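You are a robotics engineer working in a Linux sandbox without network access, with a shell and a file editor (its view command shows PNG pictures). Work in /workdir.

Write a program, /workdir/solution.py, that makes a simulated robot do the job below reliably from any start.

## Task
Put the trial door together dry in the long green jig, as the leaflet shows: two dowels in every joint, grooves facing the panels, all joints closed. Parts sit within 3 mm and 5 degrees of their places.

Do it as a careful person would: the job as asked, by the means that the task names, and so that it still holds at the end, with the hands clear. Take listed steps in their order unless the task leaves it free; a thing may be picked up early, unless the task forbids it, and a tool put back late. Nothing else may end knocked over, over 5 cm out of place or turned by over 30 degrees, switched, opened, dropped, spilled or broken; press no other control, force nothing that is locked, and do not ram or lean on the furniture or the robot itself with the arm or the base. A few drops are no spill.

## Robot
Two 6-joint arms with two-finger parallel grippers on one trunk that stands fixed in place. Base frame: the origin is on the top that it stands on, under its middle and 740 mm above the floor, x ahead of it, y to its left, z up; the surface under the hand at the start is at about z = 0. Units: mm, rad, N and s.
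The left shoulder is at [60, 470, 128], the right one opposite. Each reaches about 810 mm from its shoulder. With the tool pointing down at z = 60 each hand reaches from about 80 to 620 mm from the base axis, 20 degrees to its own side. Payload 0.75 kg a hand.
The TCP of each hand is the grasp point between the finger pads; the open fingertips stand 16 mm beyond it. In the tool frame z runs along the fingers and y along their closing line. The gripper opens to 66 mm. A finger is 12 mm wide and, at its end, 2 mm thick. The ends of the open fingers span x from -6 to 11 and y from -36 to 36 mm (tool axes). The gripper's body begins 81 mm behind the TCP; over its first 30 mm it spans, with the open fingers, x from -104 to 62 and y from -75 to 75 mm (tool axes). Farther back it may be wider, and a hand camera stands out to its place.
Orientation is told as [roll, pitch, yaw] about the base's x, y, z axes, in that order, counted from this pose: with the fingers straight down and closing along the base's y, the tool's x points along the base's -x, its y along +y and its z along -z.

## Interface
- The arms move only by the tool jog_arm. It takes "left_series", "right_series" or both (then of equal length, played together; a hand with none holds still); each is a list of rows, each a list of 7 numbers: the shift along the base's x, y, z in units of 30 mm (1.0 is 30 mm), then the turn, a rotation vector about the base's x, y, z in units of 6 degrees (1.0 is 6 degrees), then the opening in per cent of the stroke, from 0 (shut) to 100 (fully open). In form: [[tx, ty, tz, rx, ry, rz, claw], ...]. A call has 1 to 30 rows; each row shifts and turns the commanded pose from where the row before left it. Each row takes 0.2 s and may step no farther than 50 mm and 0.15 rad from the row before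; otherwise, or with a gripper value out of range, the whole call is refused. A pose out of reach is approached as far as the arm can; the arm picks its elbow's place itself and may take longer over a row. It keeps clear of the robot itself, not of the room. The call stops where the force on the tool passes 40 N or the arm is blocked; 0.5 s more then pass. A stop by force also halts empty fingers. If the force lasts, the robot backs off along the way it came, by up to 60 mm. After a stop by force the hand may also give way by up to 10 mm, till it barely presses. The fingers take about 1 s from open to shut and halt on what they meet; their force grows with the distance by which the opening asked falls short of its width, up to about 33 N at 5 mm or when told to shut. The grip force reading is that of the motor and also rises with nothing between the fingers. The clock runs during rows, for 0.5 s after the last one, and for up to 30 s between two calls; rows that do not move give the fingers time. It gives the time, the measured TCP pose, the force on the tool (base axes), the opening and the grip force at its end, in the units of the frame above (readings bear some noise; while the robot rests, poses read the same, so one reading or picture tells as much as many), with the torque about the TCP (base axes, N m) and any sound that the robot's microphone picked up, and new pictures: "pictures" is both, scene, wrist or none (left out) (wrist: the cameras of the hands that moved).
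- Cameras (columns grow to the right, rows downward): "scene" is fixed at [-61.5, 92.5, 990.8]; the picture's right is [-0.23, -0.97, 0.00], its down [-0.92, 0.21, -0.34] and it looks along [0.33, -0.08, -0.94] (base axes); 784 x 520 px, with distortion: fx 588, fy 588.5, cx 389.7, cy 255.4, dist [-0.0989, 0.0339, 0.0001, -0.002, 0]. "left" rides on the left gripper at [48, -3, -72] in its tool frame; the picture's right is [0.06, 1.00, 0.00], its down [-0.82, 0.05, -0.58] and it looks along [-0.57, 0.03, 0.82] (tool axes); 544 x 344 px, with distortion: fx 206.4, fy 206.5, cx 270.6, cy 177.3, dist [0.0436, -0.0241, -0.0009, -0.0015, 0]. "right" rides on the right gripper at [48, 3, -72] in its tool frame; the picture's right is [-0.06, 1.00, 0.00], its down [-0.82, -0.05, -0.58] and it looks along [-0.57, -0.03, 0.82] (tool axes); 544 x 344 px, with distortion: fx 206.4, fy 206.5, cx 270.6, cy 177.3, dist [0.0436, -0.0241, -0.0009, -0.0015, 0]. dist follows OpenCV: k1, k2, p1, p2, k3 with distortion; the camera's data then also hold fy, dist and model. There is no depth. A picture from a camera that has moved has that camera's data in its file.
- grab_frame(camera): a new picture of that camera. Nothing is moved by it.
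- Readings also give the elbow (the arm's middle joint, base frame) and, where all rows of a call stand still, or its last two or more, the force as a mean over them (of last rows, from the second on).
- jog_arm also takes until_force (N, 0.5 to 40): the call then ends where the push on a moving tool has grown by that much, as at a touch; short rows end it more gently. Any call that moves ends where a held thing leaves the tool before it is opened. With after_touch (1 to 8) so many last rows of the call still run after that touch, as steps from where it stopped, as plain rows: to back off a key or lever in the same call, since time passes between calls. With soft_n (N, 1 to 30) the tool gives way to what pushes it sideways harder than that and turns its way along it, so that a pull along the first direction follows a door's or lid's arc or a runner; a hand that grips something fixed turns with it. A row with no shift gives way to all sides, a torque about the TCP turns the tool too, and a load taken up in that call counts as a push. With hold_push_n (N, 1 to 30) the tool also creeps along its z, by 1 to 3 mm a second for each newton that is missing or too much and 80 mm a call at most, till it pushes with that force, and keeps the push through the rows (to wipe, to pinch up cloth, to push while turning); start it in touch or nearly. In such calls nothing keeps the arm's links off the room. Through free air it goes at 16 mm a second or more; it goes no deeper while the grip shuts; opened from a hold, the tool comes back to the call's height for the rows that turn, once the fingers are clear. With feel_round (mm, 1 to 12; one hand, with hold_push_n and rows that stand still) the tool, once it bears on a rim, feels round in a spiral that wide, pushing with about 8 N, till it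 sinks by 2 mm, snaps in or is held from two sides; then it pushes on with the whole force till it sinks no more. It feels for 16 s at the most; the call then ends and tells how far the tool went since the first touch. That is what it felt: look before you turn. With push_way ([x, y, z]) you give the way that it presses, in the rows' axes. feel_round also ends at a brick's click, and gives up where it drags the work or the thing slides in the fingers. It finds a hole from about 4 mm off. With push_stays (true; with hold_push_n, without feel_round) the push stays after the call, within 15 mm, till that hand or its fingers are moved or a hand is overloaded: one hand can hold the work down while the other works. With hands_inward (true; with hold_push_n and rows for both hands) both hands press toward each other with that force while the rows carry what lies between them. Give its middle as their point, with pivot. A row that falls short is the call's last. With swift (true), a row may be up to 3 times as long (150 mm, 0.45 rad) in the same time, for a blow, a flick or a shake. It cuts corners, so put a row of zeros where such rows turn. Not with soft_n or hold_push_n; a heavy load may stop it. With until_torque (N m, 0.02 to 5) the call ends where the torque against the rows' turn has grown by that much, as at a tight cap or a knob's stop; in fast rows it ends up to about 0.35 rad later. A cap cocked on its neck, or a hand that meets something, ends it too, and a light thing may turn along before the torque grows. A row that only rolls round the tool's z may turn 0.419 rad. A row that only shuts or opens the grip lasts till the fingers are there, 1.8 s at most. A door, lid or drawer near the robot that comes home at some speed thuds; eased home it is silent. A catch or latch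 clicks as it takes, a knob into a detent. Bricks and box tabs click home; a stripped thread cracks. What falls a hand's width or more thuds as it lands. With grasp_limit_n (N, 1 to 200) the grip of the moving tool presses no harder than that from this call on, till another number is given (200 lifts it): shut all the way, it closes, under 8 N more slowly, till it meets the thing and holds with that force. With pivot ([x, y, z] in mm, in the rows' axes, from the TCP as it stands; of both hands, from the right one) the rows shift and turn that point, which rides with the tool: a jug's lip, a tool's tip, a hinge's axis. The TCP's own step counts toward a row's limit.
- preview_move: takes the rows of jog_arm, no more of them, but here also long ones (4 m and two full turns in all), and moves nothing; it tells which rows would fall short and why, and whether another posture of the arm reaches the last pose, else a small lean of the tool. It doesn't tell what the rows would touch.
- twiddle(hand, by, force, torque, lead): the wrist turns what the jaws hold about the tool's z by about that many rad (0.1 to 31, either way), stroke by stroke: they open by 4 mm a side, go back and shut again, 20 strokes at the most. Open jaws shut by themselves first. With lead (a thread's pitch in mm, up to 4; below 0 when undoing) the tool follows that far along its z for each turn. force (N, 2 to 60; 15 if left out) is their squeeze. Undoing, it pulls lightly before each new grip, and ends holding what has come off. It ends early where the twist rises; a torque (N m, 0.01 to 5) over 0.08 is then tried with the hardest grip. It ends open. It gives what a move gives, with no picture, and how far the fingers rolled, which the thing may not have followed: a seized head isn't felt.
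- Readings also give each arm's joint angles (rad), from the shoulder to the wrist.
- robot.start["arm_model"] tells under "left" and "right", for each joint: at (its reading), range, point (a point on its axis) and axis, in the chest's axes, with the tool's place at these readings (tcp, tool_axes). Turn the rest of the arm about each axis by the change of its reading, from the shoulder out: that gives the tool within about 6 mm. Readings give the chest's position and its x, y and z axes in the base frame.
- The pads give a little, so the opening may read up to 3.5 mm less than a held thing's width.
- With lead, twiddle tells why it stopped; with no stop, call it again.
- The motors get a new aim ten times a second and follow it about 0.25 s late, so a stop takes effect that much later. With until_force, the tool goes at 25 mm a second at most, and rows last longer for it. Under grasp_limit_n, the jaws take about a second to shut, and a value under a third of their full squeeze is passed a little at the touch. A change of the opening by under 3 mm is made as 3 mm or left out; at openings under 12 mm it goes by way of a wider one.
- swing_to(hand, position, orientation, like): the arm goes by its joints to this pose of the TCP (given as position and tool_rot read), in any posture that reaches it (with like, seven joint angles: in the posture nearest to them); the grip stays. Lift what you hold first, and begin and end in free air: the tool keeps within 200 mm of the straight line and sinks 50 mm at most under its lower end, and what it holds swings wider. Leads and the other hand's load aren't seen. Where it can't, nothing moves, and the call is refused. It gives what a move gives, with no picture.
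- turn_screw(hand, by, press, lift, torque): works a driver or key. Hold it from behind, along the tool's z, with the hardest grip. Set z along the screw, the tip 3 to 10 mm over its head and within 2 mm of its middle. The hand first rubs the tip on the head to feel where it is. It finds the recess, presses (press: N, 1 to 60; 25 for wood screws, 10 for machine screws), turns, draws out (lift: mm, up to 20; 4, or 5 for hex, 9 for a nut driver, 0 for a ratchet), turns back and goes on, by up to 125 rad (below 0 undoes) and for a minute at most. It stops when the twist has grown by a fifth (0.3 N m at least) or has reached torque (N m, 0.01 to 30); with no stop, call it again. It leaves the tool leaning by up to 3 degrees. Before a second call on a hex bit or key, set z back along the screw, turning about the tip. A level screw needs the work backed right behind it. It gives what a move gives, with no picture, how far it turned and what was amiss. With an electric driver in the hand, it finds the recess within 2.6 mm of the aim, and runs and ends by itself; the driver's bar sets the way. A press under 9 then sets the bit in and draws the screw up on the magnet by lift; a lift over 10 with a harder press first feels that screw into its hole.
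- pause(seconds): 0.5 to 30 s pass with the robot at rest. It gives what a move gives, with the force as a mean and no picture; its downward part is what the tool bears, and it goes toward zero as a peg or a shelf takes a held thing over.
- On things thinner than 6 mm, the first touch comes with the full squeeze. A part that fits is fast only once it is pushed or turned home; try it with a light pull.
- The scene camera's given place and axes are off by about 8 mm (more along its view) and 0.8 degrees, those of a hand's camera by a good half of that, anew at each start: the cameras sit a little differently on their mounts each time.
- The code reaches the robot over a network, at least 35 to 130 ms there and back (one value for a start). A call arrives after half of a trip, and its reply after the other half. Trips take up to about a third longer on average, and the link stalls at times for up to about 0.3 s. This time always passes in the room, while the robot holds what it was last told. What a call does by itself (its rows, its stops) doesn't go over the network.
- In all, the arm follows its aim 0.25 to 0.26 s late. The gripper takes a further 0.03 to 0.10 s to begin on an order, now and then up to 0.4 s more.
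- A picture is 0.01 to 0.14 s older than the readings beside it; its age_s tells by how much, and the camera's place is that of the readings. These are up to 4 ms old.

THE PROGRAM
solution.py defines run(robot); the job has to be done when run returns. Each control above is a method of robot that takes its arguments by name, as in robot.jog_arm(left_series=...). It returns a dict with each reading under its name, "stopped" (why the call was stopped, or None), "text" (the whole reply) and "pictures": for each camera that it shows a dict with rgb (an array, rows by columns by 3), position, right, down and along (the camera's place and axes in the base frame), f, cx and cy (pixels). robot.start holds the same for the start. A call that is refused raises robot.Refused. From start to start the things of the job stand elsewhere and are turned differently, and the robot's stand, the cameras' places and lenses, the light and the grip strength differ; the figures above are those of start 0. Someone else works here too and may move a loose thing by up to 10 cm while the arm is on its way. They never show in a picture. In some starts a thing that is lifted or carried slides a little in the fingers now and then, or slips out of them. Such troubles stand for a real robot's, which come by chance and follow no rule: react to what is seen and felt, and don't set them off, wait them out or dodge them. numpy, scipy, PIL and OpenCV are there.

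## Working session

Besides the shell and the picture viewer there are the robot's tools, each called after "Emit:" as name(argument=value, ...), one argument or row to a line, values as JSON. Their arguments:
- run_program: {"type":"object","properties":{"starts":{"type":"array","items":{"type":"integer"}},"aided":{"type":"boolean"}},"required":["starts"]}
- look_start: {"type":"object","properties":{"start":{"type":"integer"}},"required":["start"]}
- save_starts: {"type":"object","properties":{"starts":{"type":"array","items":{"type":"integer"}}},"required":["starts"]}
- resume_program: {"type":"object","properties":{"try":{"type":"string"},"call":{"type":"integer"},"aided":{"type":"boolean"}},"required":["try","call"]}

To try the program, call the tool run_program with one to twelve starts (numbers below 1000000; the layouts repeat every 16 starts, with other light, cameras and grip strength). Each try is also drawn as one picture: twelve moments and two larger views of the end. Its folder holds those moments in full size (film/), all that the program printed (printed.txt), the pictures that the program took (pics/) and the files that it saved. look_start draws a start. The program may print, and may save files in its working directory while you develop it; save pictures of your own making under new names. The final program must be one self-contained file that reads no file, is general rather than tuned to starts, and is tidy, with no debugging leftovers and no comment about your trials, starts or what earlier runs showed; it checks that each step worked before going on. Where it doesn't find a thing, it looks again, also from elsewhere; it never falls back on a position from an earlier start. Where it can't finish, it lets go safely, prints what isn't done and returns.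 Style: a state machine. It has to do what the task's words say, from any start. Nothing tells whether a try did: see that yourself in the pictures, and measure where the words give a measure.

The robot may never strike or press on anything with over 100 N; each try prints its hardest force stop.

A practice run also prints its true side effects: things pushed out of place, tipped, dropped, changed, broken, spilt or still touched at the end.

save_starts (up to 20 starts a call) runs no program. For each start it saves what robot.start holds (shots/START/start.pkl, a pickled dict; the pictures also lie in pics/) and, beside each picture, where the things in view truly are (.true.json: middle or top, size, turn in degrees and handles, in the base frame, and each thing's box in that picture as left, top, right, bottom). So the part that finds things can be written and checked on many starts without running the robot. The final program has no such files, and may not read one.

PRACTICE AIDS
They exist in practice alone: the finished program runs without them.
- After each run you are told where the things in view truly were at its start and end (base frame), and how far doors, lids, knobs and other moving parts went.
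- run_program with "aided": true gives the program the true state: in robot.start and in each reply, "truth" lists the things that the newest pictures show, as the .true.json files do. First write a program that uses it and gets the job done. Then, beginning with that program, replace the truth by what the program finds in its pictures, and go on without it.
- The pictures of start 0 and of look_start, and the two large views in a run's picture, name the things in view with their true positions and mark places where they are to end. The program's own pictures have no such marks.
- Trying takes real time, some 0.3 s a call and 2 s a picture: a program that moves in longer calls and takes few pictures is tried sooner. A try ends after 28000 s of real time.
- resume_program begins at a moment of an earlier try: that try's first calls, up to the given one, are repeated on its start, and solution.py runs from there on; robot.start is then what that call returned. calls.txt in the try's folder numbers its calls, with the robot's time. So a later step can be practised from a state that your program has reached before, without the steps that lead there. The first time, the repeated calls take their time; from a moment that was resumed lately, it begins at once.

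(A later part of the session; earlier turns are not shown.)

Emit:
run_program(
  starts=[97,98,99,100,101,102,103,104,105,106,107,108],
)

```text
start 97: the program ran to its end; ended at 2707 s after 1157 calls; force stops 0; side effects: none; picture: runs/069_start97/film.png
truly, at the start (base frame, mm): 
truly, at the end (base frame, mm): white door stile middle [320.0, 51.0, 33.0], turned 90.0 degrees; white door stile middle [321.0, 51.0, 255.0], turned -90.0 degrees; white end rail middle [320.0, 203.0, 144.0], turned -89.0 degrees; white middle rail middle [321.0, 51.0, 144.0], turned 90.0 degrees; white end rail middle [321.0, -101.0, 144.0], turned 90.0 degrees; green door panel middle [321.0, 127.0, 144.0], turned 90.0 degrees; green door panel middle [321.0, -25.0, 144.0], turned -90.0 degrees; bored rail middle [355.0, -484.0, 26.0], turned -90.0 degrees; bored rail middle [296.0, -481.0, 26.0], turned -90.0 degrees; bored rail middle [414.0, -479.0, 26.0], turned -89.0 degrees; bored rail middle [237.0, -484.0, 26.0], turned -90.0 degrees; bored rail middle [473.0, -485.0, 26.0], turned -89.0 degrees; blue-taped backing block middle [492.0, -720.0, 21.0], turned 90.0 degrees; leaflet middle [649.0, -720.0, 133.0], turned -90.0 degrees
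The door is together.
state None top rail done 19

start 98: the program ran to its end; ended at 2601 s after 1083 calls; force stops 1, the hardest at 40 N; side effects: none; picture: runs/069_start98/film.png
truly, at the start (base frame, mm): 
truly, at the end (base frame, mm): white door stile middle [320.0, -1.0, 33.0], turned -90.0 degrees; white door stile middle [320.0, 0.0, 255.0], turned -90.0 degrees; white end rail middle [320.0, 152.0, 144.0], turned -91.0 degrees; white middle rail middle [320.0, 0.0, 144.0], turned 91.0 degrees; white end rail middle [320.0, -153.0, 144.0], turned 91.0 degrees; green door panel middle [320.0, 76.0, 144.0], turned 90.0 degrees; green door panel middle [320.0, -76.0, 144.0], turned 90.0 degrees; bored rail middle [355.0, -534.0, 26.0], turned -90.0 degrees; bored rail middle [296.0, -531.0, 26.0], turned -90.0 degrees; bored rail middle [414.0, -529.0, 26.0], turned -89.0 degrees; bored rail middle [237.0, -534.0, 26.0], turned -90.0 degrees; bored rail middle [473.0, -535.0, 26.0], turned -89.0 degrees; blue-taped backing block middle [492.0, -770.0, 21.0], turned 90.0 degrees; leaflet middle [649.0, -770.0, 133.0], turned -90.0 degrees
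The door is together.
state None top rail done 19

start 99: the program ran to its end; ended at 2458 s after 1008 calls; force stops 0; side effects: none; picture: runs/069_start99/film.png
truly, at the start (base frame, mm): 
truly, at the end (base frame, mm): white door stile middle [320.0, -1.0, 33.0], turned -90.0 degrees; white door stile middle [320.0, -1.0, 255.0], turned -90.0 degrees; white end rail middle [320.0, 151.0, 144.0], turned -90.0 degrees; white middle rail middle [320.0, 0.0, 144.0], turned 89.0 degrees; white end rail middle [320.0, -153.0, 144.0], turned 91.0 degrees; green door panel middle [320.0, 75.0, 144.0], turned 90.0 degrees; green door panel middle [320.0, -77.0, 144.0], turned 90.0 degrees; bored rail middle [355.0, -534.0, 26.0], turned -90.0 degrees; bored rail middle [296.0, -531.0, 26.0], turned -90.0 degrees; bored rail middle [414.0, -529.0, 26.0], turned -89.0 degrees; bored rail middle [237.0, -534.0, 26.0], turned -90.0 degrees; bored rail middle [473.0, -535.0, 26.0], turned -89.0 degrees; blue-taped backing block middle [492.0, -770.0, 21.0], turned 90.0 degrees; leaflet middle [649.0, -770.0, 133.0], turned -90.0 degrees
The door is together.
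state None top rail done 19

start 100: the program ran to its end; ended at 2487 s after 1008 calls; force stops 0; side effects: none; picture: runs/069_start100/film.png
truly, at the start (base frame, mm): 
truly, at the end (base frame, mm): white door stile middle [320.0, 1.0, 33.0], turned 90.0 degrees; white door stile middle [321.0, 1.0, 255.0], turned -90.0 degrees; white end rail middle [321.0, 153.0, 144.0], turned -89.0 degrees; white middle rail middle [321.0, 1.0, 144.0], turned 91.0 degrees; white end rail middle [321.0, -151.0, 144.0], turned 90.0 degrees; green door panel middle [321.0, 77.0, 144.0], turned 90.0 degrees; green door panel middle [321.0, -75.0, 144.0], turned 90.0 degrees; bored rail middle [355.0, -534.0, 26.0], turned -90.0 degrees; bored rail middle [296.0, -531.0, 26.0], turned -90.0 degrees; bored rail middle [414.0, -529.0, 26.0], turned -89.0 degrees; bored rail middle [237.0, -534.0, 26.0], turned -90.0 degrees; bored rail middle [473.0, -535.0, 26.0], turned -89.0 degrees; blue-taped backing block middle [492.0, -770.0, 21.0], turned 90.0 degrees; leaflet middle [649.0, -770.0, 133.0], turned -90.0 degrees
The door is together.
state None top rail done 19

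start 101: the program ran to its end; ended at 2457 s after 995 calls; force stops 0; side effects: none; picture: runs/069_start101/film.png
truly, at the start (base frame, mm): 
truly, at the end (base frame, mm): white door stile middle [320.0, 51.0, 33.0], turned 90.0 degrees; white door stile middle [321.0, 52.0, 255.0], turned -90.0 degrees; white end rail middle [321.0, 203.0, 144.0], turned -90.0 degrees; white middle rail middle [320.0, 52.0, 144.0], turned 90.0 degrees; white end rail middle [320.0, -101.0, 144.0], turned 90.0 degrees; green door panel middle [321.0, 128.0, 144.0], turned 90.0 degrees; green door panel middle [320.0, -24.0, 144.0], turned -90.0 degrees; bored rail middle [355.0, -484.0, 26.0], turned -90.0 degrees; bored rail middle [296.0, -481.0, 26.0], turned -90.0 degrees; bored rail middle [414.0, -479.0, 26.0], turned -89.0 degrees; bored rail middle [237.0, -484.0, 26.0], turned -90.0 degrees; bored rail middle [473.0, -485.0, 26.0], turned -89.0 degrees; blue-taped backing block middle [492.0, -720.0, 21.0], turned 90.0 degrees; leaflet middle [649.0, -720.0, 133.0], turned -90.0 degrees
The door is together.
state None top rail done 19

start 102: the program ran to its end; ended at 2461 s after 952 calls; force stops 0; side effects: none; picture: runs/069_start102/film.png
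truly, at the start (base frame, mm): 
truly, at the end (base frame, mm): white door stile middle [320.0, 50.0, 33.0], turned -90.0 degrees; white door stile middle [320.0, 51.0, 255.0], turned -90.0 degrees; white end rail middle [320.0, 202.0, 144.0], turned -90.0 degrees; white middle rail middle [320.0, 51.0, 144.0], turned 90.0 degrees; white end rail middle [321.0, -102.0, 144.0], turned 90.0 degrees; green door panel middle [320.0, 126.0, 144.0], turned 90.0 degrees; green door panel middle [320.0, -25.0, 144.0], turned -90.0 degrees; bored rail middle [355.0, -484.0, 26.0], turned -90.0 degrees; bored rail middle [296.0, -481.0, 26.0], turned -90.0 degrees; bored rail middle [414.0, -479.0, 26.0], turned -89.0 degrees; bored rail middle [237.0, -484.0, 26.0], turned -90.0 degrees; bored rail middle [473.0, -485.0, 26.0], turned -89.0 degrees; blue-taped backing block middle [492.0, -720.0, 21.0], turned 90.0 degrees; leaflet middle [649.0, -720.0, 133.0], turned -90.0 degrees
The door is together.
state None top rail done 19

start 103: the program ran to its end; ended at 2409 s after 950 calls; force stops 0; side effects: none; picture: runs/069_start103/film.png
truly, at the start (base frame, mm): 
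truly, at the end (base frame, mm): white door stile middle [320.0, 101.0, 33.0], turned 90.0 degrees; white door stile middle [321.0, 102.0, 255.0], turned -90.0 degrees; white end rail middle [321.0, 253.0, 144.0], turned -90.0 degrees; white middle rail middle [320.0, 102.0, 144.0], turned 90.0 degrees; white end rail middle [321.0, -50.0, 144.0], turned 91.0 degrees; green door panel middle [320.0, 177.0, 144.0], turned 90.0 degrees; green door panel middle [320.0, 26.0, 144.0], turned -90.0 degrees; bored rail middle [355.0, -434.0, 26.0], turned -90.0 degrees; bored rail middle [296.0, -431.0, 26.0], turned -90.0 degrees; bored rail middle [414.0, -429.0, 26.0], turned -89.0 degrees; bored rail middle [237.0, -434.0, 26.0], turned -90.0 degrees; bored rail middle [473.0, -435.0, 26.0], turned -89.0 degrees; blue-taped backing block middle [492.0, -670.0, 21.0], turned 90.0 degrees; leaflet middle [649.0, -670.0, 133.0], turned -90.0 degrees
The door is together.
state None top rail done 19

start 104: the program ran to its end; ended at 2438 s after 985 calls; force stops 0; side effects: none; picture: runs/069_start104/film.png
truly, at the start (base frame, mm): 
truly, at the end (base frame, mm): white door stile middle [320.0, 51.0, 33.0], turned 90.0 degrees; white door stile middle [321.0, 51.0, 255.0], turned -90.0 degrees; white end rail middle [320.0, 203.0, 144.0], turned -90.0 degrees; white middle rail middle [321.0, 51.0, 144.0], turned 90.0 degrees; white end rail middle [321.0, -101.0, 144.0], turned 91.0 degrees; green door panel middle [321.0, 127.0, 144.0], turned 90.0 degrees; green door panel middle [321.0, -25.0, 144.0], turned -90.0 degrees; bored rail middle [355.0, -484.0, 26.0], turned -90.0 degrees; bored rail middle [296.0, -481.0, 26.0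], turned -90.0 degrees; bored rail middle [414.0, -479.0, 26.0], turned -89.0 degrees; bored rail middle [237.0, -484.0, 26.0], turned -90.0 degrees; bored rail middle [473.0, -485.0, 26.0], turned -89.0 degrees; blue-taped backing block middle [492.0, -720.0, 21.0], turned 90.0 degrees; leaflet middle [649.0, -720.0, 133.0], turned -90.0 degrees
The door is together.
state None top rail done 19

start 105: the program ran to its end; ended at 2378 s after 959 calls; force stops 0; side effects: none; picture: runs/069_start105/film.png
truly, at the start (base frame, mm): 
truly, at the end (base frame, mm): white door stile middle [320.0, 1.0, 33.0], turned -90.0 degrees; white door stile middle [320.0, 2.0, 255.0], turned -90.0 degrees; white end rail middle [321.0, 154.0, 144.0], turned -90.0 degrees; white middle rail middle [320.0, 1.0, 144.0], turned 90.0 degrees; white end rail middle [320.0, -150.0, 144.0], turned 90.0 degrees; green door panel middle [321.0, 77.0, 144.0], turned 90.0 degrees; green door panel middle [321.0, -75.0, 144.0], turned 90.0 degrees; bored rail middle [355.0, -534.0, 26.0], turned -90.0 degrees; bored rail middle [296.0, -531.0, 26.0], turned -90.0 degrees; bored rail middle [414.0, -529.0, 26.0], turned -89.0 degrees; bored rail middle [237.0, -534.0, 26.0], turned -90.0 degrees; bored rail middle [473.0, -535.0, 26.0], turned -89.0 degrees; blue-taped backing block middle [492.0, -770.0, 21.0], turned 90.0 degrees; leaflet middle [649.0, -770.0, 133.0], turned -90.0 degrees
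The door is together.
state None top rail done 19

start 106: the program ran to its end; ended at 2592 s after 1020 calls; force stops 0; side effects: none; picture: runs/069_start106/film.png
truly, at the start (base frame, mm): 
truly, at the end (base frame, mm): white door stile middle [320.0, 1.0, 33.0], turned -90.0 degrees; white door stile middle [321.0, 2.0, 255.0], turned -90.0 degrees; white end rail middle [320.0, 153.0, 144.0], turned -90.0 degrees; white middle rail middle [320.0, 1.0, 144.0], turned 90.0 degrees; white end rail middle [321.0, -151.0, 144.0], turned 91.0 degrees; green door panel middle [320.0, 77.0, 144.0], turned 90.0 degrees; green door panel middle [320.0, -74.0, 144.0], turned 90.0 degrees; bored rail middle [355.0, -534.0, 26.0], turned -90.0 degrees; bored rail middle [296.0, -531.0, 26.0], turned -90.0 degrees; bored rail middle [414.0, -529.0, 26.0], turned -89.0 degrees; bored rail middle [237.0, -534.0, 26.0], turned -90.0 degrees; bored rail middle [473.0, -535.0, 26.0], turned -89.0 degrees; blue-taped backing block middle [492.0, -770.0, 21.0], turned 90.0 degrees; leaflet middle [649.0, -770.0, 133.0], turned -90.0 degrees
The door is together.
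state None top rail done 19

start 107: the program ran to its end; ended at 2594 s after 1071 calls; force stops 0; side effects: none; picture: runs/069_start107/film.png
truly, at the start (base frame, mm): 
truly, at the end (base frame, mm): white door stile middle [320.0, 51.0, 33.0], turned -90.0 degrees; white door stile middle [320.0, 51.0, 255.0], turned -90.0 degrees; white end rail middle [321.0, 203.0, 144.0], turned -90.0 degrees; white middle rail middle [320.0, 50.0, 144.0], turned 89.0 degrees; white end rail middle [320.0, -101.0, 144.0], turned 90.0 degrees; green door panel middle [321.0, 126.0, 144.0], turned 90.0 degrees; green door panel middle [320.0, -25.0, 144.0], turned -90.0 degrees; bored rail middle [355.0, -484.0, 26.0], turned -90.0 degrees; bored rail middle [296.0, -481.0, 26.0], turned -90.0 degrees; bored rail middle [414.0, -479.0, 26.0], turned -89.0 degrees; bored rail middle [237.0, -484.0, 26.0], turned -90.0 degrees; bored rail middle [473.0, -485.0, 26.0], turned -89.0 degrees; blue-taped backing block middle [492.0, -720.0, 21.0], turned 90.0 degrees; leaflet middle [649.0, -720.0, 133.0], turned -90.0 degrees
The door is together.
state None top rail done 19

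start 108: the program ran to its end; ended at 1444 s after 560 calls; force stops 0; side effects: none; picture: runs/069_start108/film.png
truly, at the start (base frame, mm): 
truly, at the end (base frame, mm): white door stile middle [320.0, 51.0, 33.0], turned -90.0 degrees; white door stile middle [366.0, -199.0, 27.0], turned 0.0 degrees; white end rail middle [321.0, 203.0, 144.0], turned -89.0 degrees; white middle rail middle [340.0, 385.0, 96.0], turned -90.0 degrees; white end rail middle [415.0, 385.0, 96.0], turned 90.0 degrees; green door panel middle [294.0, -92.0, 49.0], turned 12.0 degrees; green door panel middle [350.0, -325.0, 101.0], turned 0.0 degrees; bored rail middle [355.0, -484.0, 26.0], turned -90.0 degrees; bored rail middle [296.0, -481.0, 26.0], turned -90.0 degrees; bored rail middle [414.0, -479.0, 26.0], turned -89.0 degrees; bored rail middle [237.0, -484.0, 26.0], turned -90.0 degrees; bored rail middle [473.0, -485.0, 26.0], turned -89.0 degrees; blue-taped backing block middle [492.0, -720.0, 21.0], turned 90.0 degrees; leaflet middle [649.0, -720.0, 133.0], turned -90.0 degrees
Not done: left panel, muntin, right panel, right stile, dowel in the left stile, dowel in the left stile, dowel in the muntin, dowel in the muntin, dowel in the right stile, dowel in the right stile, top rail (the part cannot be found)
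state None left panel done 8
```

```bash
cd /workdir; grep -H "TROUBLE\|STOP" runs/069_*/log.txt | sed 's/runs.//; s/.log.txt//'
```

```text
069_start100:[906] TROUBLE lower the part does not enter
069_start100:[921] TROUBLE lower the part does not enter
069_start101:[550] TROUBLE lower the part does not enter
069_start102:[38] STOP stopped in row 6 (left hand): the held thing left the tool; the commanded pose is now the measured one
069_start102:[40] TROUBLE hoist a move was cut short
069_start105:[317] TROUBLE lower the part does not enter
069_start105:[428] STOP stopped in row 9 (right hand): the held thing left the tool; the commanded pose is now the measured one
069_start105:[430] TROUBLE hoist a move was cut short
069_start105:[836] STOP stopped in row 3 (right hand): the held thing left the tool; the commanded pose is now the measured one
069_start105:[838] TROUBLE hoist a move was cut short
069_start106:[420] STOP stopped in row 9 (left hand): the held thing left the tool; the commanded pose is now the measured one
069_start106:[422] TROUBLE hoist a move was cut short
069_start106:[516] STOP stopped in row 6 (right hand): the held thing left the tool; the commanded pose is now the measured one
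069_start106:[518] TROUBLE hoist a move was cut short
069_start107:[459] TROUBLE lower the part does not enter
069_start107:[534] TROUBLE zip the panel does not find the groove
069_start108:[370] STOP stopped in row 11 (right hand): the held thing left the tool; the commanded pose is now the measured one
069_start108:[372] TROUBLE carry a move was cut short
069_start108:[400] TROUBLE search the part cannot be found
069_start108:[425] TROUBLE search the part cannot be found
069_start108:[452] TROUBLE search the part cannot be found
069_start108:[479] TROUBLE search the part cannot be found
069_start108:[504] TROUBLE search the part cannot be found
069_start108:[531] TROUBLE search the part cannot be found
069_start108:[558] TROUBLE search the part cannot be found
069_start97:[562] TROUBLE lower the part does not enter
069_start98:[330] TROUBLE reach the part is not where it was
069_start98:[475] TROUBLE lower the part does not enter
069_start98:[685] STOP stopped in row 9 (left hand): the force on the tool passed its limit at 40 N (the readings are from after the stop); the commanded pose is now the mea
069_start99:[527] TROUBLE zip the panel does not find the groove
```

```bash
cd /workdir && ls && ls runs 2>/dev/null | tail -15; ls dev; wc -l src/*.py
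```

```text
dev
pics
runs
shots
solution.py
src
start0
068_start1017
068_start1018
068_start1019
069_start100
069_start101
069_start102
069_start103
069_start104
069_start105
069_start106
069_start107
069_start108
069_start97
069_start98
069_start99
dbg.py
dow.py
dumpstock.py
e1.py
e2.py
e3.py
e4.py
e_give.py
e_side.py
e_tip.py
e_top.py
e_view.py
ed.py
endz.py
entry.py
entry2.py
f1.py
f2.py
fin.py
gauge.py
givefit.py
go.py
go1.py
go2.py
go3.py
go4.py
go5.py
go6.py
go7.py
grips.py
hd.py
inhand.py
jt.py
kin0.py
lead.py
leadfit.py
lean.py
leans.py
leans2.py
lg
lib0.py
low.py
lq
lr
mk.py
mkstock.py
model0.py
mont.py
moves.py
ov.py
palm.py
par
par2
pc.py
pf.py
plot.py
pr.py
rd.py
rec.py
rel.py
seen.py
sh.py
sid.py
splay.py
spot.py
t_cal.py
t_find.py
t_jig.py
t_plan.py
t_size.py
t_stock.py
t_survey.py
t_tip.py
tip.py
tipz.py
top.py
tp
util.py
views.py
vis0.py
x0.py
x1.py
x2.py
x2lib.py
x3.py
x4.py
x5.py
x9.py
ylean.py
z.py
zz.py
   163 src/a_core.py
   163 src/b_shapes.py
   382 src/c_vision.py
   124 src/d_find.py
   301 src/e_motion.py
   979 src/f_job.py
  2112 total
```

```bash
cd /workdir && cat src/f_job.py | sed -n 1,520p
```

```text
# ----------------------------------------------------------------------------------- the job

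HOME = {"left": pose((350, 460, 300), pointing(-45)), "right": pose((340, -540, 300), pointing(60))}
SLIDE_HEIGHT = {STILE: 27.0, MUNTIN: 27.0, PANEL: 36.0}  # at which a part passes over the dowels to its neighbour
GRIP_DEPTHS = {DOWEL: (11,), LOWER_RAIL: (13,), UPPER_RAIL: (20, 16, 12), FALLEN_RAIL: (9,)}
APPROACH = 13.0  # the gap up to which a part is carried before it is aimed by sight
ENGAGED = 3.3  # how far aside from its seat a part may be with the panel still in the groove
LEEWAYS = {LOWER_RAIL: (0.8, 0.8, 1.5), DOWEL: (0.4, 0.4, 1.5), STILE: (0.5, 0.5, 1.5), MUNTIN: (0.5, 0.5, 1.5),
           PANEL: (0.9, 1.5, 3), UPPER_RAIL: (0.4, 0.4, 1.5)}  # within which a part is aimed before it is lowered

# How far a part is likely to shift and turn, in its own axes: in the fingers between two looks, and off its seat.
HELD_PLAY = np.array([0.003, 0.12, 0.2, 0.003, 1e-4, 1e-4])
RACKED_PLAY = (0.2, 0.2, 0.3, 0.005, 0.005, 1e-4)
SEATED_PLAY = {LOWER_RAIL: (0.2, 0.5, 0.05, 1e-4, 1e-4, 3e-4), DOWEL: (0.1, 0.1, 0.5, 0.01, 0.01, 1e-4),
               STILE: (0.15, 0.15, 0.25, 0.005, 0.008, 0.004), MUNTIN: (0.15, 0.15, 0.25, 0.005, 0.008, 0.004),
               PANEL: (0.3, 1, 0.4, 0.003, 0.008, 0.003), UPPER_RAIL: (1.2, 0.6, 0.8, 0.004, 0.008, 0.004)}

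# The state that mends it when a state goes wrong, and how often a state is entered for one piece at the most.
REMEDIES = {"take_stock": "survey", "choose": "search", "reach": "search", "grasp": "let_go", "hoist": "carry",
            "slide": "back_off", "zip": "back_off", "poise": "back_off", "lower": "lift", "push": "lift",
            "press": "revisit", "check": "regrip", "regrip": "let_go"}
ENDINGS = {"give_up": "withdraw", "withdraw": "retire", "retire": "report"}
PATIENCE = {"zip": 12, "back_off": 12, "poise": 30, "lower": 30, "lift": 30, "check": 14}

# Where the left hand looks round from, counted from the jig's middle, with heading and tilt.  The right mirrors it.
OUTLOOKS = (((-40, 170, 260), 0, 0), ((60, 290, 290), -90, 0), ((-10, 170, 270), 50, 0), ((-80, 130, 140), 0, 20),
            ((-30, 150, 120), -70, 0), ((0, 170, 200), -90, 30), ((110, 190, 260), -20, 0))

# How a hand watches a point of the door, the best first: distance, swing toward the front, slant, and the fingers' dip.
VIEWS = tuple(sorted(product((180, 210, 250, 300, 360), (45, 33, 57, 22, 70, 12), (72, 60, 82, 48), (12, 21, 34)),
                     key=lambda view: np.abs(np.subtract(view, (0, 45, 72, 0))) @ (1, 2, 2, 3)))
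FRONT_VIEWS = (*product((150, 180), (57, 70, 45), (48, 36), (34, 21)), *VIEWS)


class Tipped(Trouble):
    """The door leans on the side of the jig's slot."""


class Piece:
    """A place in the door: what goes there, on which piece it sits and where, and which hand puts it there."""

    def __init__(self, name, shape, hand, support, seat, sideways=0):
        self.name, self.shape, self.hand, self.support, self.seat = name, shape, hand, support, seat
        self.sideways = sideways  # it is slid in from its own +y (1) or -y (-1), so that groove and panel meet
        self.body = self.grip = None
        self.entry = {LOWER_RAIL: JIG_TOP - JIG_FLOOR, PANEL: GROOVE_DEEP, UPPER_RAIL: DOWEL_LONG - UPRIGHT_BORE,
                      DOWEL: support and support.shape.size[2] - seat[2, 3]}.get(shape, DOWEL_LONG - RAIL_BORE)

    def dowel_in(self, *shapes):
        return self.shape is DOWEL and self.support.shape in shapes


def next_aim(misses, spread):
    """The offset from its seat at which a part is likeliest to enter, after it has not at these."""
    offsets = np.mgrid[-16:17, -16:17, -8:9].reshape(3, -1).T * np.divide(spread, 4)
    odds = (1 + norm(offsets / spread, axis=1) ** 2 / 3) ** -2.5
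    for miss in misses:
        odds *= 1 - 0.85 * np.exp(-norm(offsets - miss, axis=1) ** 2 / 1.5)
    return offsets[odds.argmax()]


def grip_at(hand, offset, height, tilt):
    """The tool's pose in a part's axes when it grips so far toward the hand's own side, and is tilted that way."""
    return pose((0, offset * SIDE[hand], height), pointing(-90 * SIDE[hand], tilt)) @ pose(-FINGERTIP)


def steepest(hand, point):
    """The steepest pose, with the fingers closing through the door, in which a hand's fingertips reach a point."""
    poses = [pose(point) @ grip_at(hand, 0, 0, tilt) for tilt in range(0, 69, 3)]
    return next((T for T in poses if inverse(hand, T)[2] > 50 * DEG), poses[-1])


def leaflet(jig, offset):
    """The pieces in the leaflet's order.  Where that is free, it suits a jig that stands so far to the left."""
    rail = Piece("bottom rail", LOWER_RAIL, "left", jig, pose(JIG_FLOOR * Z))
    groove = RAIL_HIGH - GROOVE_DEEP
    filling = [Piece("right stile", STILE, "left", rail, pose((0, JOINTS[2], RAIL_HIGH))),
               Piece("right panel", PANEL, "right", rail, pose((0, JOINTS[2] / 2, groove))),
               Piece("muntin", MUNTIN, "left", rail, pose((0, JOINTS[1], RAIL_HIGH))),
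               Piece("left panel", PANEL, "right", rail, pose((0, JOINTS[0] / 2, groove))),
               Piece("left stile", STILE, "left", rail, pose((0, JOINTS[0], RAIL_HIGH)) @ HALF_TURN)]
    lower, upper = [], []
    for upright in filling[::-2]:
        for y in sorted(upright.seat[1, 3] + HOLES, key=lambda y: abs(offset + y)):
            bore, hand = pose((0, y, RAIL_HIGH)), "left" if offset + y > 0 else "right"
            lower.append(Piece("dowel under the " + upright.name, DOWEL, hand, rail, raised(bore, -RAIL_BORE)))
            upper.append(Piece("dowel in the " + upright.name, DOWEL, hand, upright,
                               inv(upright.seat) @ raised(bore, UPRIGHT_LONG - UPRIGHT_BORE)))
    top = Piece("top rail", UPPER_RAIL, "right", rail, pose((RAIL_HIGH + UPRIGHT_LONG) * Z))
    way = -1 if offset > 25 else 1
    for piece in filling[::way][1:]:
        piece.sideways = way * round(piece.seat[1, 1])
    return [rail, *lower, *filling[::way], *upper, top]


class Job:
    """The state machine.  Each state is a method that returns the name of the next one."""

    def __init__(self, robot):
        self.rig = Rig(robot)
        self.world, self.blank = self.rig.world, self.rig.world.state()
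        self.state, self.trouble, self.visits = "survey", None, Counter()
        self.todo, self.done, self.misses, self.pictures = [], [], [], []
        self.watched, self.hoisted = {}, dict(HOME)
        self.jig = self.rack = self.piece = self.part = self.source = self.hand = None

    def run(self):
        while self.state:
            self.visits[self.state] += 1
            if self.visits[self.state] > PATIENCE.get(self.state, 7):
                self.state = "give_up"
            if self.state != 'take_stock': save(self, '%s %s t=%.0f' % (self.state, self.piece and self.piece.name, self.rig.reply['time_s']))
            try:
                self.state = getattr(self, self.state)()
            except (Trouble, self.rig.robot.Refused) as trouble:
                log('TROUBLE', self.state, trouble)
                self.state, self.trouble = ENDINGS.get(self.state) or self.remedy(trouble), str(trouble)

    def remedy(self, trouble):
        if self.holding() and not self.pinched():
            return "let_go"
        return "straighten" if isinstance(trouble, Tipped) else REMEDIES.get(self.state, self.state)

    # -- looking

    def outlooks(self, hand):
        """The poses to look round from; each time that they are used again they differ."""
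        middle, side = self.world.place(self.jig)[:3, 3] * (1, 1, 0), SIDE[hand]
        again = (0, 1, -1)[(self.visits["survey"] + self.visits["search"] - 1) % 3]
        return [pose(middle + (x + 15 * again, y * side, z), pointing((heading + 10 * again) * side, tilt))
                for (x, y, z), heading, tilt in OUTLOOKS]

    def look(self, cameras, seated=()):
        """Takes pictures, and fits the jig, the rack and these seated bodies to them."""
        pictures = [self.rig.picture(camera) for camera in cameras]
        for body in (self.jig, self.rack):
            body.share = agreement(self.world, pictures, body)
        for body in seated:
            self.refit(pictures, body)
        log('  look', np.round([b.share for b in (self.jig, self.rack, *seated)], 2))
        if seated and abs(self.lean()) > 16:
            raise Tipped("the door has tipped in the jig")
        return pictures

    def refit(self, pictures, body):
        """Fits a seated body, which may have been pushed a little."""
        spread, steady = np.divide(SEATED_PLAY[body.shape], 4), body.shape in (LOWER_RAIL, DOWEL)
        if body is not self.part and not steady:
            splay = 0.4 if body is self.piece.support.body else 0.1
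            spread *= (1, 1, 0, 1, 1, 0.3) if body.shape is PANEL else (1, 0, 0, splay, 1, 0.1)
        body.share = track(self.world, pictures, body, spread, steady=steady)

    def watch(self, hand, target, other_poses, views=VIEWS):
        """Puts a hand's camera where it sees a point from the front, out of the other arm's way."""
        world, side = self.world, SIDE[hand]
        space = Space(self.rig, hand, other_poses=[world.tool(OTHER[hand]), *other_poses], opening=66.0)
        last, there = self.watched.get((hand, views), (np.inf, None))
        if norm(target - last) < 30 and span(world.tool(hand), there) < 15 and space.room(there) > 10:
            return
        for distance, swing, slant, dip in views:
            heading = (swing - 90) * side
            sight, axes = pointing(heading, slant)[:, 2] * distance, pointing(heading, slant - dip)
            T = pose(target - sight - axes @ world.mount[hand].value[:3, 3], axes)
            if space.room(T, 5) > 20 and world.cast(target - sight, sight[None])[0][0] > 1 - 45 / distance:
                log('  watch', hand, distance, swing, slant, dip)
                self.rig.arms[hand].opening, self.watched[hand, views] = 66.0, (target, T)
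                return self.rig.travel(hand, T)
        raise Trouble("there is no place to watch from")

    def make_way(self, hand, poses):
        """Sends the other arm home if it is in the way of these poses."""
        other = OTHER[hand]
        space = Space(self.rig, other, floor=0.0, ignore=self.world.bodies, other_poses=poses)
        if space.room(self.world.tool(other)) < 15:
            self.rig.travel(other, HOME[other])

    # -- the piece in hand

    def seat(self, piece=None):
        piece = piece or self.piece
        return self.world.place(piece.support.body) @ piece.seat

    def ajar(self, aside, height, angle):
        """The part's pose so far aside from its seat and over it, with its top leaning away from its neighbour."""
        side = self.piece.sideways
        return self.seat() @ pose((0, side * aside, height)) @ turn(-angle * side * X, self.lip())

    def mouth(self):
        """The seat that the part is aimed at.  An upright's top is kept free; the top rail follows the uprights."""
        if self.piece.shape is not UPPER_RAIL:
            return self.ajar(0, 0.5, 1.5 * DEG) if self.piece.shape in UPRIGHTS else self.seat()
        leans = [apply(self.world.place(p.body) - self.seat(p), UPRIGHT_LONG * Z)
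                 for p in self.done if p.shape in UPRIGHTS]
        return pose(np.median(leans, 0) * (1, 1, 0)) @ self.seat()

    def hover(self, gap):
        """The part's pose at a gap from where it first meets the door."""
        if self.piece.sideways:
            return self.ajar(gap + 4, SLIDE_HEIGHT[self.piece.shape] + 2, 3.5 * DEG)
        return self.ajar(0, self.piece.entry + gap, 0)

    def poised(self):
        """The pose from which the shoulder alone lowers the part to where it is likeliest to enter the door."""
        piece, way = self.piece, self.rig.effects(self.hand, self.in_tool())[:, 1]
        gap = np.clip(self.height() - piece.entry, 4, 5.5)
        sunk, half = 3.5 if piece.dowel_in(LOWER_RAIL) else 0.5, piece.shape.size[1] / 2
        guided = piece.sideways and piece.shape is not PANEL
        x, y, ends = next_aim(self.misses, (0.6, 1.3, 0.1) if guided else (1, 1, half / 250))
        aim = shifted(self.mouth(), np.array([x, y, piece.entry - sunk, 0, 0, ends / half]))
        aim = shifted(aim, way / way[2] * (gap + sunk))
        play = np.array([0, 2, 0, DEG, 0, 0]) * (piece.shape is PANEL)  # a panel is left as the groove holds it
        return shifted(aim, np.clip(difference(self.world.place(self.part), aim), -play, play))

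    def lip(self):
        """The point of the part that first meets the door."""
        return -self.piece.sideways * self.piece.shape.size[1] / 2 * Y

    def in_tool(self, point=(0, 0, 0)):
        return apply(self.part.place.value, point)

    def pinch(self):
        """The point of the part that lies between the fingers."""
        return apply(inv(self.world.place(self.part)) @ self.world.tool(self.hand), FINGERTIP - 7 * Z) * (0, 1, 1)

    def neighbours(self):
        """The seated bodies round the present piece's place, from the bottom up."""
        piece = self.piece
        return [p.body for p in self.done if p is not piece and (p.shape, piece.shape) != (DOWEL, DOWEL)
                and abs((inv(self.seat()) @ self.seat(p))[1, 3]) < (p.shape.size[1] + piece.shape.size[1]) / 2 + 20]

    def miss(self, goal, point=(0, 0, 0)):
        """By how much a point of the part, and its axes, are off a pose, in the jig's axes."""
        off = difference(self.world.place(self.part) @ pose(point), goal @ pose(point))
        return (off.reshape(2, 3) @ self.world.place(self.jig)[:3, :3]).ravel()

    def height(self):
        return self.miss(self.seat())[2]

    def aside(self, height=0.0):
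        """How far the part's leading edge, at a height on it, is short of its place at its neighbour."""
        return self.piece.sideways * apply(inv(self.seat()) @ self.world.place(self.part), height * Z)[1]

    def plumb(self):
        """The part's pose if it stood as high as it does in a door that is plumb."""
        support = self.piece.support
        return raised(self.seat(support) @ self.piece.seat if support.support else self.seat(), self.height())

    def standing(self):
        """The pieces that stand on the bottom rail, but for the dowels."""
        return [p for p in (*self.done, self.piece)
                if p.shape not in (LOWER_RAIL, DOWEL) and p.body and p.body.bearer not in SIDE]

    def lean(self):
        """How far the door's top has been seen off the jig's middle."""
        tops = [apply(self.world.place(p.body), p.shape.size[2] * Z) for p in self.standing() if p.body.share > 0.6]
        return max((apply(inv(self.world.place(self.jig)), top)[0] for top in tops), key=abs, default=0.0)

    def splay(self):
        """How far the upright that the present dowel is in leans along the door, at the dowel's top."""
        return apply(self.seat() - self.seat(self.piece.support) @ self.piece.seat, DOWEL_LONG * Z)[1]

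    def assume_seated(self, tilt=0.0):
        """Takes the finished pieces to be on their seats, in a door that is tilted by so much."""
        for piece in self.done:
            place = piece.seat @ turn(tilt * (piece.shape is LOWER_RAIL) * Y)
            self.world.put(piece.body, piece.support.body, place, SEATED_PLAY[piece.shape])

    def holding(self):
        return self.part is not None and self.part.bearer == self.hand

    def pinched(self):
        return abs(self.rig.width(self.hand) - self.piece.shape.size[0] + 1) < 2.2

    def tool_for(self, place):
        return place @ inv(self.part.place.value)

    def look_at_door(self):
        """Fits the seated part and its neighbours, from both hands."""
        self.look([OTHER[self.hand], self.hand], [*self.neighbours(), self.part])
        log('  look door', round(self.part.share, 2)); save(self)

    def look_at_load(self, slack=1.0, alone=False):
        """Fits the held part, which may have slid in the fingers."""
        if not self.pinched():
            raise Trouble("the part has left the hand")
        pictures = self.look([self.hand]) if alone else self.look([OTHER[self.hand], self.hand], self.neighbours())
        steady = self.piece.shape is DOWEL and not self.misses  # it is too light to slide by itself
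        play = HELD_PLAY * (0.5 if steady else slack)
        self.part.share = track(self.world, pictures, self.part, play, self.pinch(), steady)
        log('  look load', round(self.part.share, 2)); save(self)
        if self.piece.shape is UPPER_RAIL: log('  tops', [apply(self.world.place(p.body) - self.seat(p), UPRIGHT_LONG * Z) for p in self.done if p.shape in (STILE, MUNTIN)])

    def nudge(self, goal, point, limits):
        """Moves the part unseen till it should be within limits of a pose.  Tells whether it has stuck."""
        stalls = 0
        for attempt in range(8):
            if stalls == 2 or (np.abs(self.miss(goal(), point)) < np.multiply(limits, 1 + 0.06 * attempt)).all():
                break
            before = self.world.place(self.part)
            self.rig.nudge(self.hand, self.tool_for(goal()), self.in_tool(point), limits)
            stalls = stalls + 1 if norm(self.miss(before, point) / limits) < 0.15 else 0
            log('   nudge', fd(self.miss(goal(), point)))
        return stalls == 2

    def settle(self, goal, point, leeway):
        """Moves the part till it is seen near a pose, which is reckoned anew after each look."""
        _, long, high = self.piece.shape.size
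        limits = np.r_[leeway, np.minimum((min(3 / long, 2.5 / high), 2.5 / high, 1.1 / long), 0.025)]
        for attempt in range(5):
            stuck = self.nudge(goal, point, limits)
            self.look_at_load()
            log('  align', fd(self.miss(goal(), point)))
            if (np.abs(self.miss(goal(), point)) < limits * (1.2 + 0.15 * attempt)).all():
                return
            if stuck and attempt:
                break
        if norm(self.miss(goal(), point)[:2]) > 2.5:
            raise Trouble("the part cannot be brought into line")

    def close_on(self, place):
        """Grips the part, taking it to be at this place."""
        rig, world, hand = self.rig, self.world, self.hand
        rig.bring(hand, place @ self.piece.grip, FINGERTIP, (0.8, 0.8, 1))
        rig.jaws(hand, 0.0)
        log('  width', rig.width(hand), rig.reply[hand + '_gripper_force'])
        if not self.pinched():
            raise Trouble("the fingers did not close on the part")
        held, pinch = inv(world.tool(hand)) @ world.place(self.part), self.pinch()
        held = turn(np.cross(held[:3, 0], Y * np.sign(held[1, 0])), apply(held, pinch)) @ held
        held[1, 3] -= apply(held, pinch)[1]
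        doubt = 0.9 if self.piece.shape is DOWEL else 0.4
        world.put(self.part, hand, held, (0.3, doubt, doubt, 0.01, 0.01, 0.008), pinch)

    def grip_top(self):
        """Closes the fingers on the seated part's top, where it would be if the part stood plumb."""
        self.attend()
        top, place = self.piece.shape.size[2] * Z, self.plumb()
        axes, lean = self.overhead(self.hand)[:3, :3], self.miss(place, top)[0]
        self.piece.grip = inv(place) @ pose(apply(place, top - 12 * Z), axes) @ pose(-FINGERTIP)
        self.rig.jaws(self.hand, min(self.piece.shape.size[0] + 20 + 2 * abs(lean), 66))
        self.rig.go(self.hand, raised(place @ self.piece.grip, 20), step=10)
        self.close_on(place)

    def choose_grip(self, hand, sources):
        """One of the part's poses, and a pose of the tool in its axes that suits it there and at its seat."""
        shape = self.piece.shape
        heights = 9 * (shape in UPRIGHTS), SLIDE_HEIGHT.get(shape, 0)
        places = self.hover(APPROACH), *(self.ajar(0, height, 0) for height in heights)
        space = Space(self.rig, hand, 1.0, [self.part], [HOME[OTHER[hand]]], shape.size[0] + 16)
        facing = HALF_TURN if self.seat()[0, 0] < 0 else np.eye(4)
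        depths = GRIP_DEPTHS.get(shape, (28, 24, 20, 16, 12))
        offsets = [y for y in (0, 5, -5, 9, 15, 30, 40, 46) if abs(y) < max(shape.size[1] / 2 - 11, 1)]
        best, least = (None, None), np.inf
        for depth, offset, tilt in product(depths, offsets, range(0, 63, 3)):
            cost = tilt + abs(offset) - depth
            grip = facing @ grip_at(hand, offset, shape.size[2] - depth, tilt)
            if cost >= least or (shape.distance(apply(grip, HAND_BALLS[:, :3])) < HAND_BALLS[:, 3] + 3).any():
                continue
            bend = min(inverse(hand, place @ grip)[2] for place in places) / DEG
            cost += 4 * max((50 if self.piece.sideways else 46) - bend, 0)
            later = min(space.room(place @ grip, 7) for place in places)
            for source in sources:
                room = min(later, *(space.room(raised(source @ grip, up), 4) for up in (0, 25, 50)))
                if room > -1 and cost + 7 * max(5 - room, 0) < least:
                    best, least = (source, grip), cost + 7 * max(5 - room, 0)
                    log('  grip', hand, depth, offset, tilt, round(room, 1), round(inverse(hand, places[0] @ grip)[2] / DEG))
        return best

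    # -- states

    def survey(self):
        """Finds the jig and the rack, and learns the arms' errors while the hands look round."""
        rig, world = self.rig, self.world
        for hand in SIDE:
            if world.tool(hand)[2, 3] < 280:
                rig.play({hand: [raised(rig.arms[hand].aim, up) for up in (20, 40, 60)]})
            rig.swing(hand, inverse(hand, HOME[hand]))
        world.restore(self.blank)
        pictures = [rig.picture(camera) for camera in ("scene", *SIDE)]
        for shape, doubt in ((JIG, 5), (RACK, 30)):
            spread = (10, doubt, 3, 0.003, 0.003, 0.05)
            if not find_standing(world, pictures[:self.visits["survey"]], [shape], 1, spread):
                raise Trouble("the jig or the dowel rack is not seen")
            height = world.place(world.bodies[0])[2, 3]  # the jig stands on the bench, so this is the camera's error
            for unknown in (world.scene, world.bodies[0].place):
                unknown.value = raised(unknown.value, -height)
        self.jig, self.rack = fixed = list(world.bodies)
        for body in fixed:
            if world.place(body)[0, 0] < 0:
                world.turn_about(body)
        place, rack, self.rack.shape = *map(world.place, fixed), FULL_RACK
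        world.put(self.rack, self.jig, inv(place) @ raised(rack, -rack[2, 3]), (2, 10, 2, 0.003, 0.003, 0.01))
        world.put(self.jig, None, place, (18, 18, 2, 0.003, 0.003, 0.02))
        for outlooks in zip(*map(self.outlooks, SIDE)):
            rig.follow({hand: rig.line(hand, [outlook]) for hand, outlook in zip(SIDE, outlooks)})
            pictures += [rig.picture(hand) for hand in SIDE]
        for views in (pictures[3::2], pictures[4::2]):
            world.see_fingers(views[0])
            score = calibrate(world, [world.mask(view) for view in views], fixed)
            log('calibrated', round(score, 2))
            if score < 0.55:
                raise Trouble("a hand's camera does not find the jig")
        eye = world.scene.value[:3, 3]
        sights = [unit(T[:3, 3] - eye) for T in (place, world.place(self.jig))]
        world.scene.value = turn(np.cross(*sights), eye) @ world.scene.value
        world.fade(world.scene, 0.0, np.diag(np.square([8, 8, 14, 0.012, 0.012, 0.012])))
        self.pictures = [world.mask(picture) for picture in pictures if picture.told[2, 3] > 300]

        def shift_rack(count):  # the row of dowels also fits a place or two along
            self.rack.place.value = self.rack.place.value @ pose(count * RACK_PITCH * Y)
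            return agreement(world, self.pictures[1:], self.rack, need=np.inf)

        score = note('rack', world.best_of(shift_rack, range(-8, 9)))
        if score < 0.65 - 0.03 * self.visits["survey"]:
            raise Trouble("the dowel rack is not where it seemed to be")
        note('scene', calibrate(world, pictures[:1], fixed))
        rig.take(rig.reply)
        return "take_stock"

    def take_stock(self):
        """Finds the parts, and tells the rails apart by their bores and the uprights by their grooves."""
        rig, world, pictures = self.rig, self.world, self.pictures
        rails = find_standing(world, pictures, [UPPER_RAIL, LOWER_RAIL], 2)
        uprights = find_standing(world, pictures, [ANY_UPRIGHT], 3)
        panels = find_standing(world, pictures, [PANEL], 2)
        if len(rails + uprights + panels) < 7:
            raise Trouble("not all parts are seen")
        floor = RAIL_HIGH - GROOVE_DEEP
        bores = [min(shade(world, pictures, rail, [(0, y + d, floor) for d in HOLES], 8 * Y) for y in JOINTS)
                 for rail in rails]
        rails[int(np.argmin(bores))].shape = LOWER_RAIL
        rig.take(rig.reply)
        top = np.mean([apply(world.place(body), UPRIGHT_LONG * Z) for body in uprights], 0)
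        for place, heading, tilt in (((0, -45, 50), 60, 0), ((0, 10, 50), -90, 25)):
            rig.travel("left", pose(top + place, pointing(heading, tilt)))
            pictures.append(rig.picture("left"))
            world.observe(pictures[-1], self.jig)
        world.bodies = [body for body in world.bodies if body not in uprights]
        uprights = find_standing(world, pictures, [ANY_UPRIGHT], 3)
        if len(uprights) < 3:
            raise Trouble("not all uprights are seen")
        ends = np.array([[shade(world, pictures, body, [(0, y, UPRIGHT_LONG - z) for z in range(10, 100, 10)], 4.5 * X)
                          for y in (WIDE / 2, -WIDE / 2)] for body in uprights])
        log('bores', np.round(bores, 2), 'ends', np.round(ends, 2).tolist())
        for body, (ahead, behind) in zip(uprights, ends):
            body.shape = MUNTIN if max(ahead, behind) == ends.max(1).min() else STILE
            if behind < ahead:
                world.turn_about(body)
        rig.take(rig.reply)
        log('jig', fmt(world.place(self.jig)), [world.errors[h][0].value / DEG for h in SIDE])
        log('\n'.join('%s %s' % (b.shape.size, fmt(inv(world.place(self.jig)) @ world.place(b))) for b in world.bodies[1:]))
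        self.rack.shape, self.pictures = RACK, []
        for y, *_ in FULL_RACK.pegs:
            world.add(DOWEL, pose((0, y, RACK_FLOOR)), RACKED_PLAY, self.rack)
        jig = Piece("jig", JIG, None, None, np.eye(4))
        jig.body = self.jig
        self.visits, self.todo = Counter(), leaflet(jig, world.place(self.jig)[1, 3])
        return "choose"

    def choose(self):
        """Picks the next piece, a part for it, and the way to grip that part."""
        world = self.world
        if not self.todo:
            return "retire"
        self.piece = piece = self.todo[0]
        self.part, self.hand = piece.body, piece.hand
        if piece.body:
            return "revisit"
        spare = [b for b in world.bodies if b.shape is piece.shape and b.bearer in (None, self.rack)]
        if not spare:
            return "search"
        column = 1 if piece.shape is STILE else 3  # a stile is chosen by its groove's way, the rest by their side
        self.part = max(spare, key=lambda body: world.place(body)[1, column] * self.seat()[1, column])
        self.source = source = world.place(self.part)
        sources = [source] + [source @ HALF_TURN] * (piece.shape is not STILE)
        for hand in (piece.hand, OTHER[piece.hand]):
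            source, piece.grip = self.choose_grip(hand, sources)
            if source is not None:
                if source is not sources[0]:
                    world.turn_about(self.part)
                self.source, self.hand, piece.hand = source, hand, hand
                return "reach"
        raise Trouble("there is no way to grip the part")

    def reach(self):
        """Brings the open hand over the part and looks at it from close by."""
        rig, world, hand, part, grip = self.rig, self.world, self.hand, self.part, self.piece.grip
        self.make_way(hand, [raised(world.place(part) @ grip, up) for up in (0, 60)] + [self.hover(APPROACH) @ grip])
        rig.arms[hand].opening = part.shape.size[0] + 16
        rig.travel(hand, raised(world.place(part) @ grip, 45))
        play = {DOWEL: (0.01, 0.01, 0.01, 1e-4, 1e-4, 0), PANEL: (0.5, 0.3, 0.3, 0.001, 0.004, 0.004)}
        share = track(world, self.look([hand]), part, play.get(part.shape, (0.3, 0.3, 0.05, 3e-4, 0.001, 0.002)))
        log('  look part', round(share, 2)); save(self)
        if share < 0.55 - 0.12 * self.visits["search"] and part.shape is not DOWEL:
            raise Trouble("the part is not where it was")
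        return "grasp"

    def grasp(self):
        self.source = self.world.place(self.part)
        self.close_on(self.source)
        return "hoist"

    def hoist(self):
        """Lifts the part straight out of its holder, and clear of the leaflet."""
        rig, hand = self.rig, self.hand
        start, space = self.world.tool(hand), Space(rig, hand)
        for up in range(55, 200, 15):
            if space.gaps(raised(start, up))[:len(FIXTURES)].min() > 10 or space.room(raised(start, up + 15)) < -100:
                break
        rig.go(hand, raised(start, 36), step=6)
        self.hoisted[hand] = raised(start, up)
        rig.go(hand, self.hoisted[hand])
        self.look_at_load(2, alone=True)
        log('  held', up, fd(difference(self.piece.grip @ self.part.place.value, np.eye(4))))
        return "carry"

    def carry(self):
        """Takes the part to the door, and the other hand to where it can watch."""
        poses = [self.tool_for(self.hover(APPROACH)), self.tool_for(self.seat()), *self.covering()[1:]]
```

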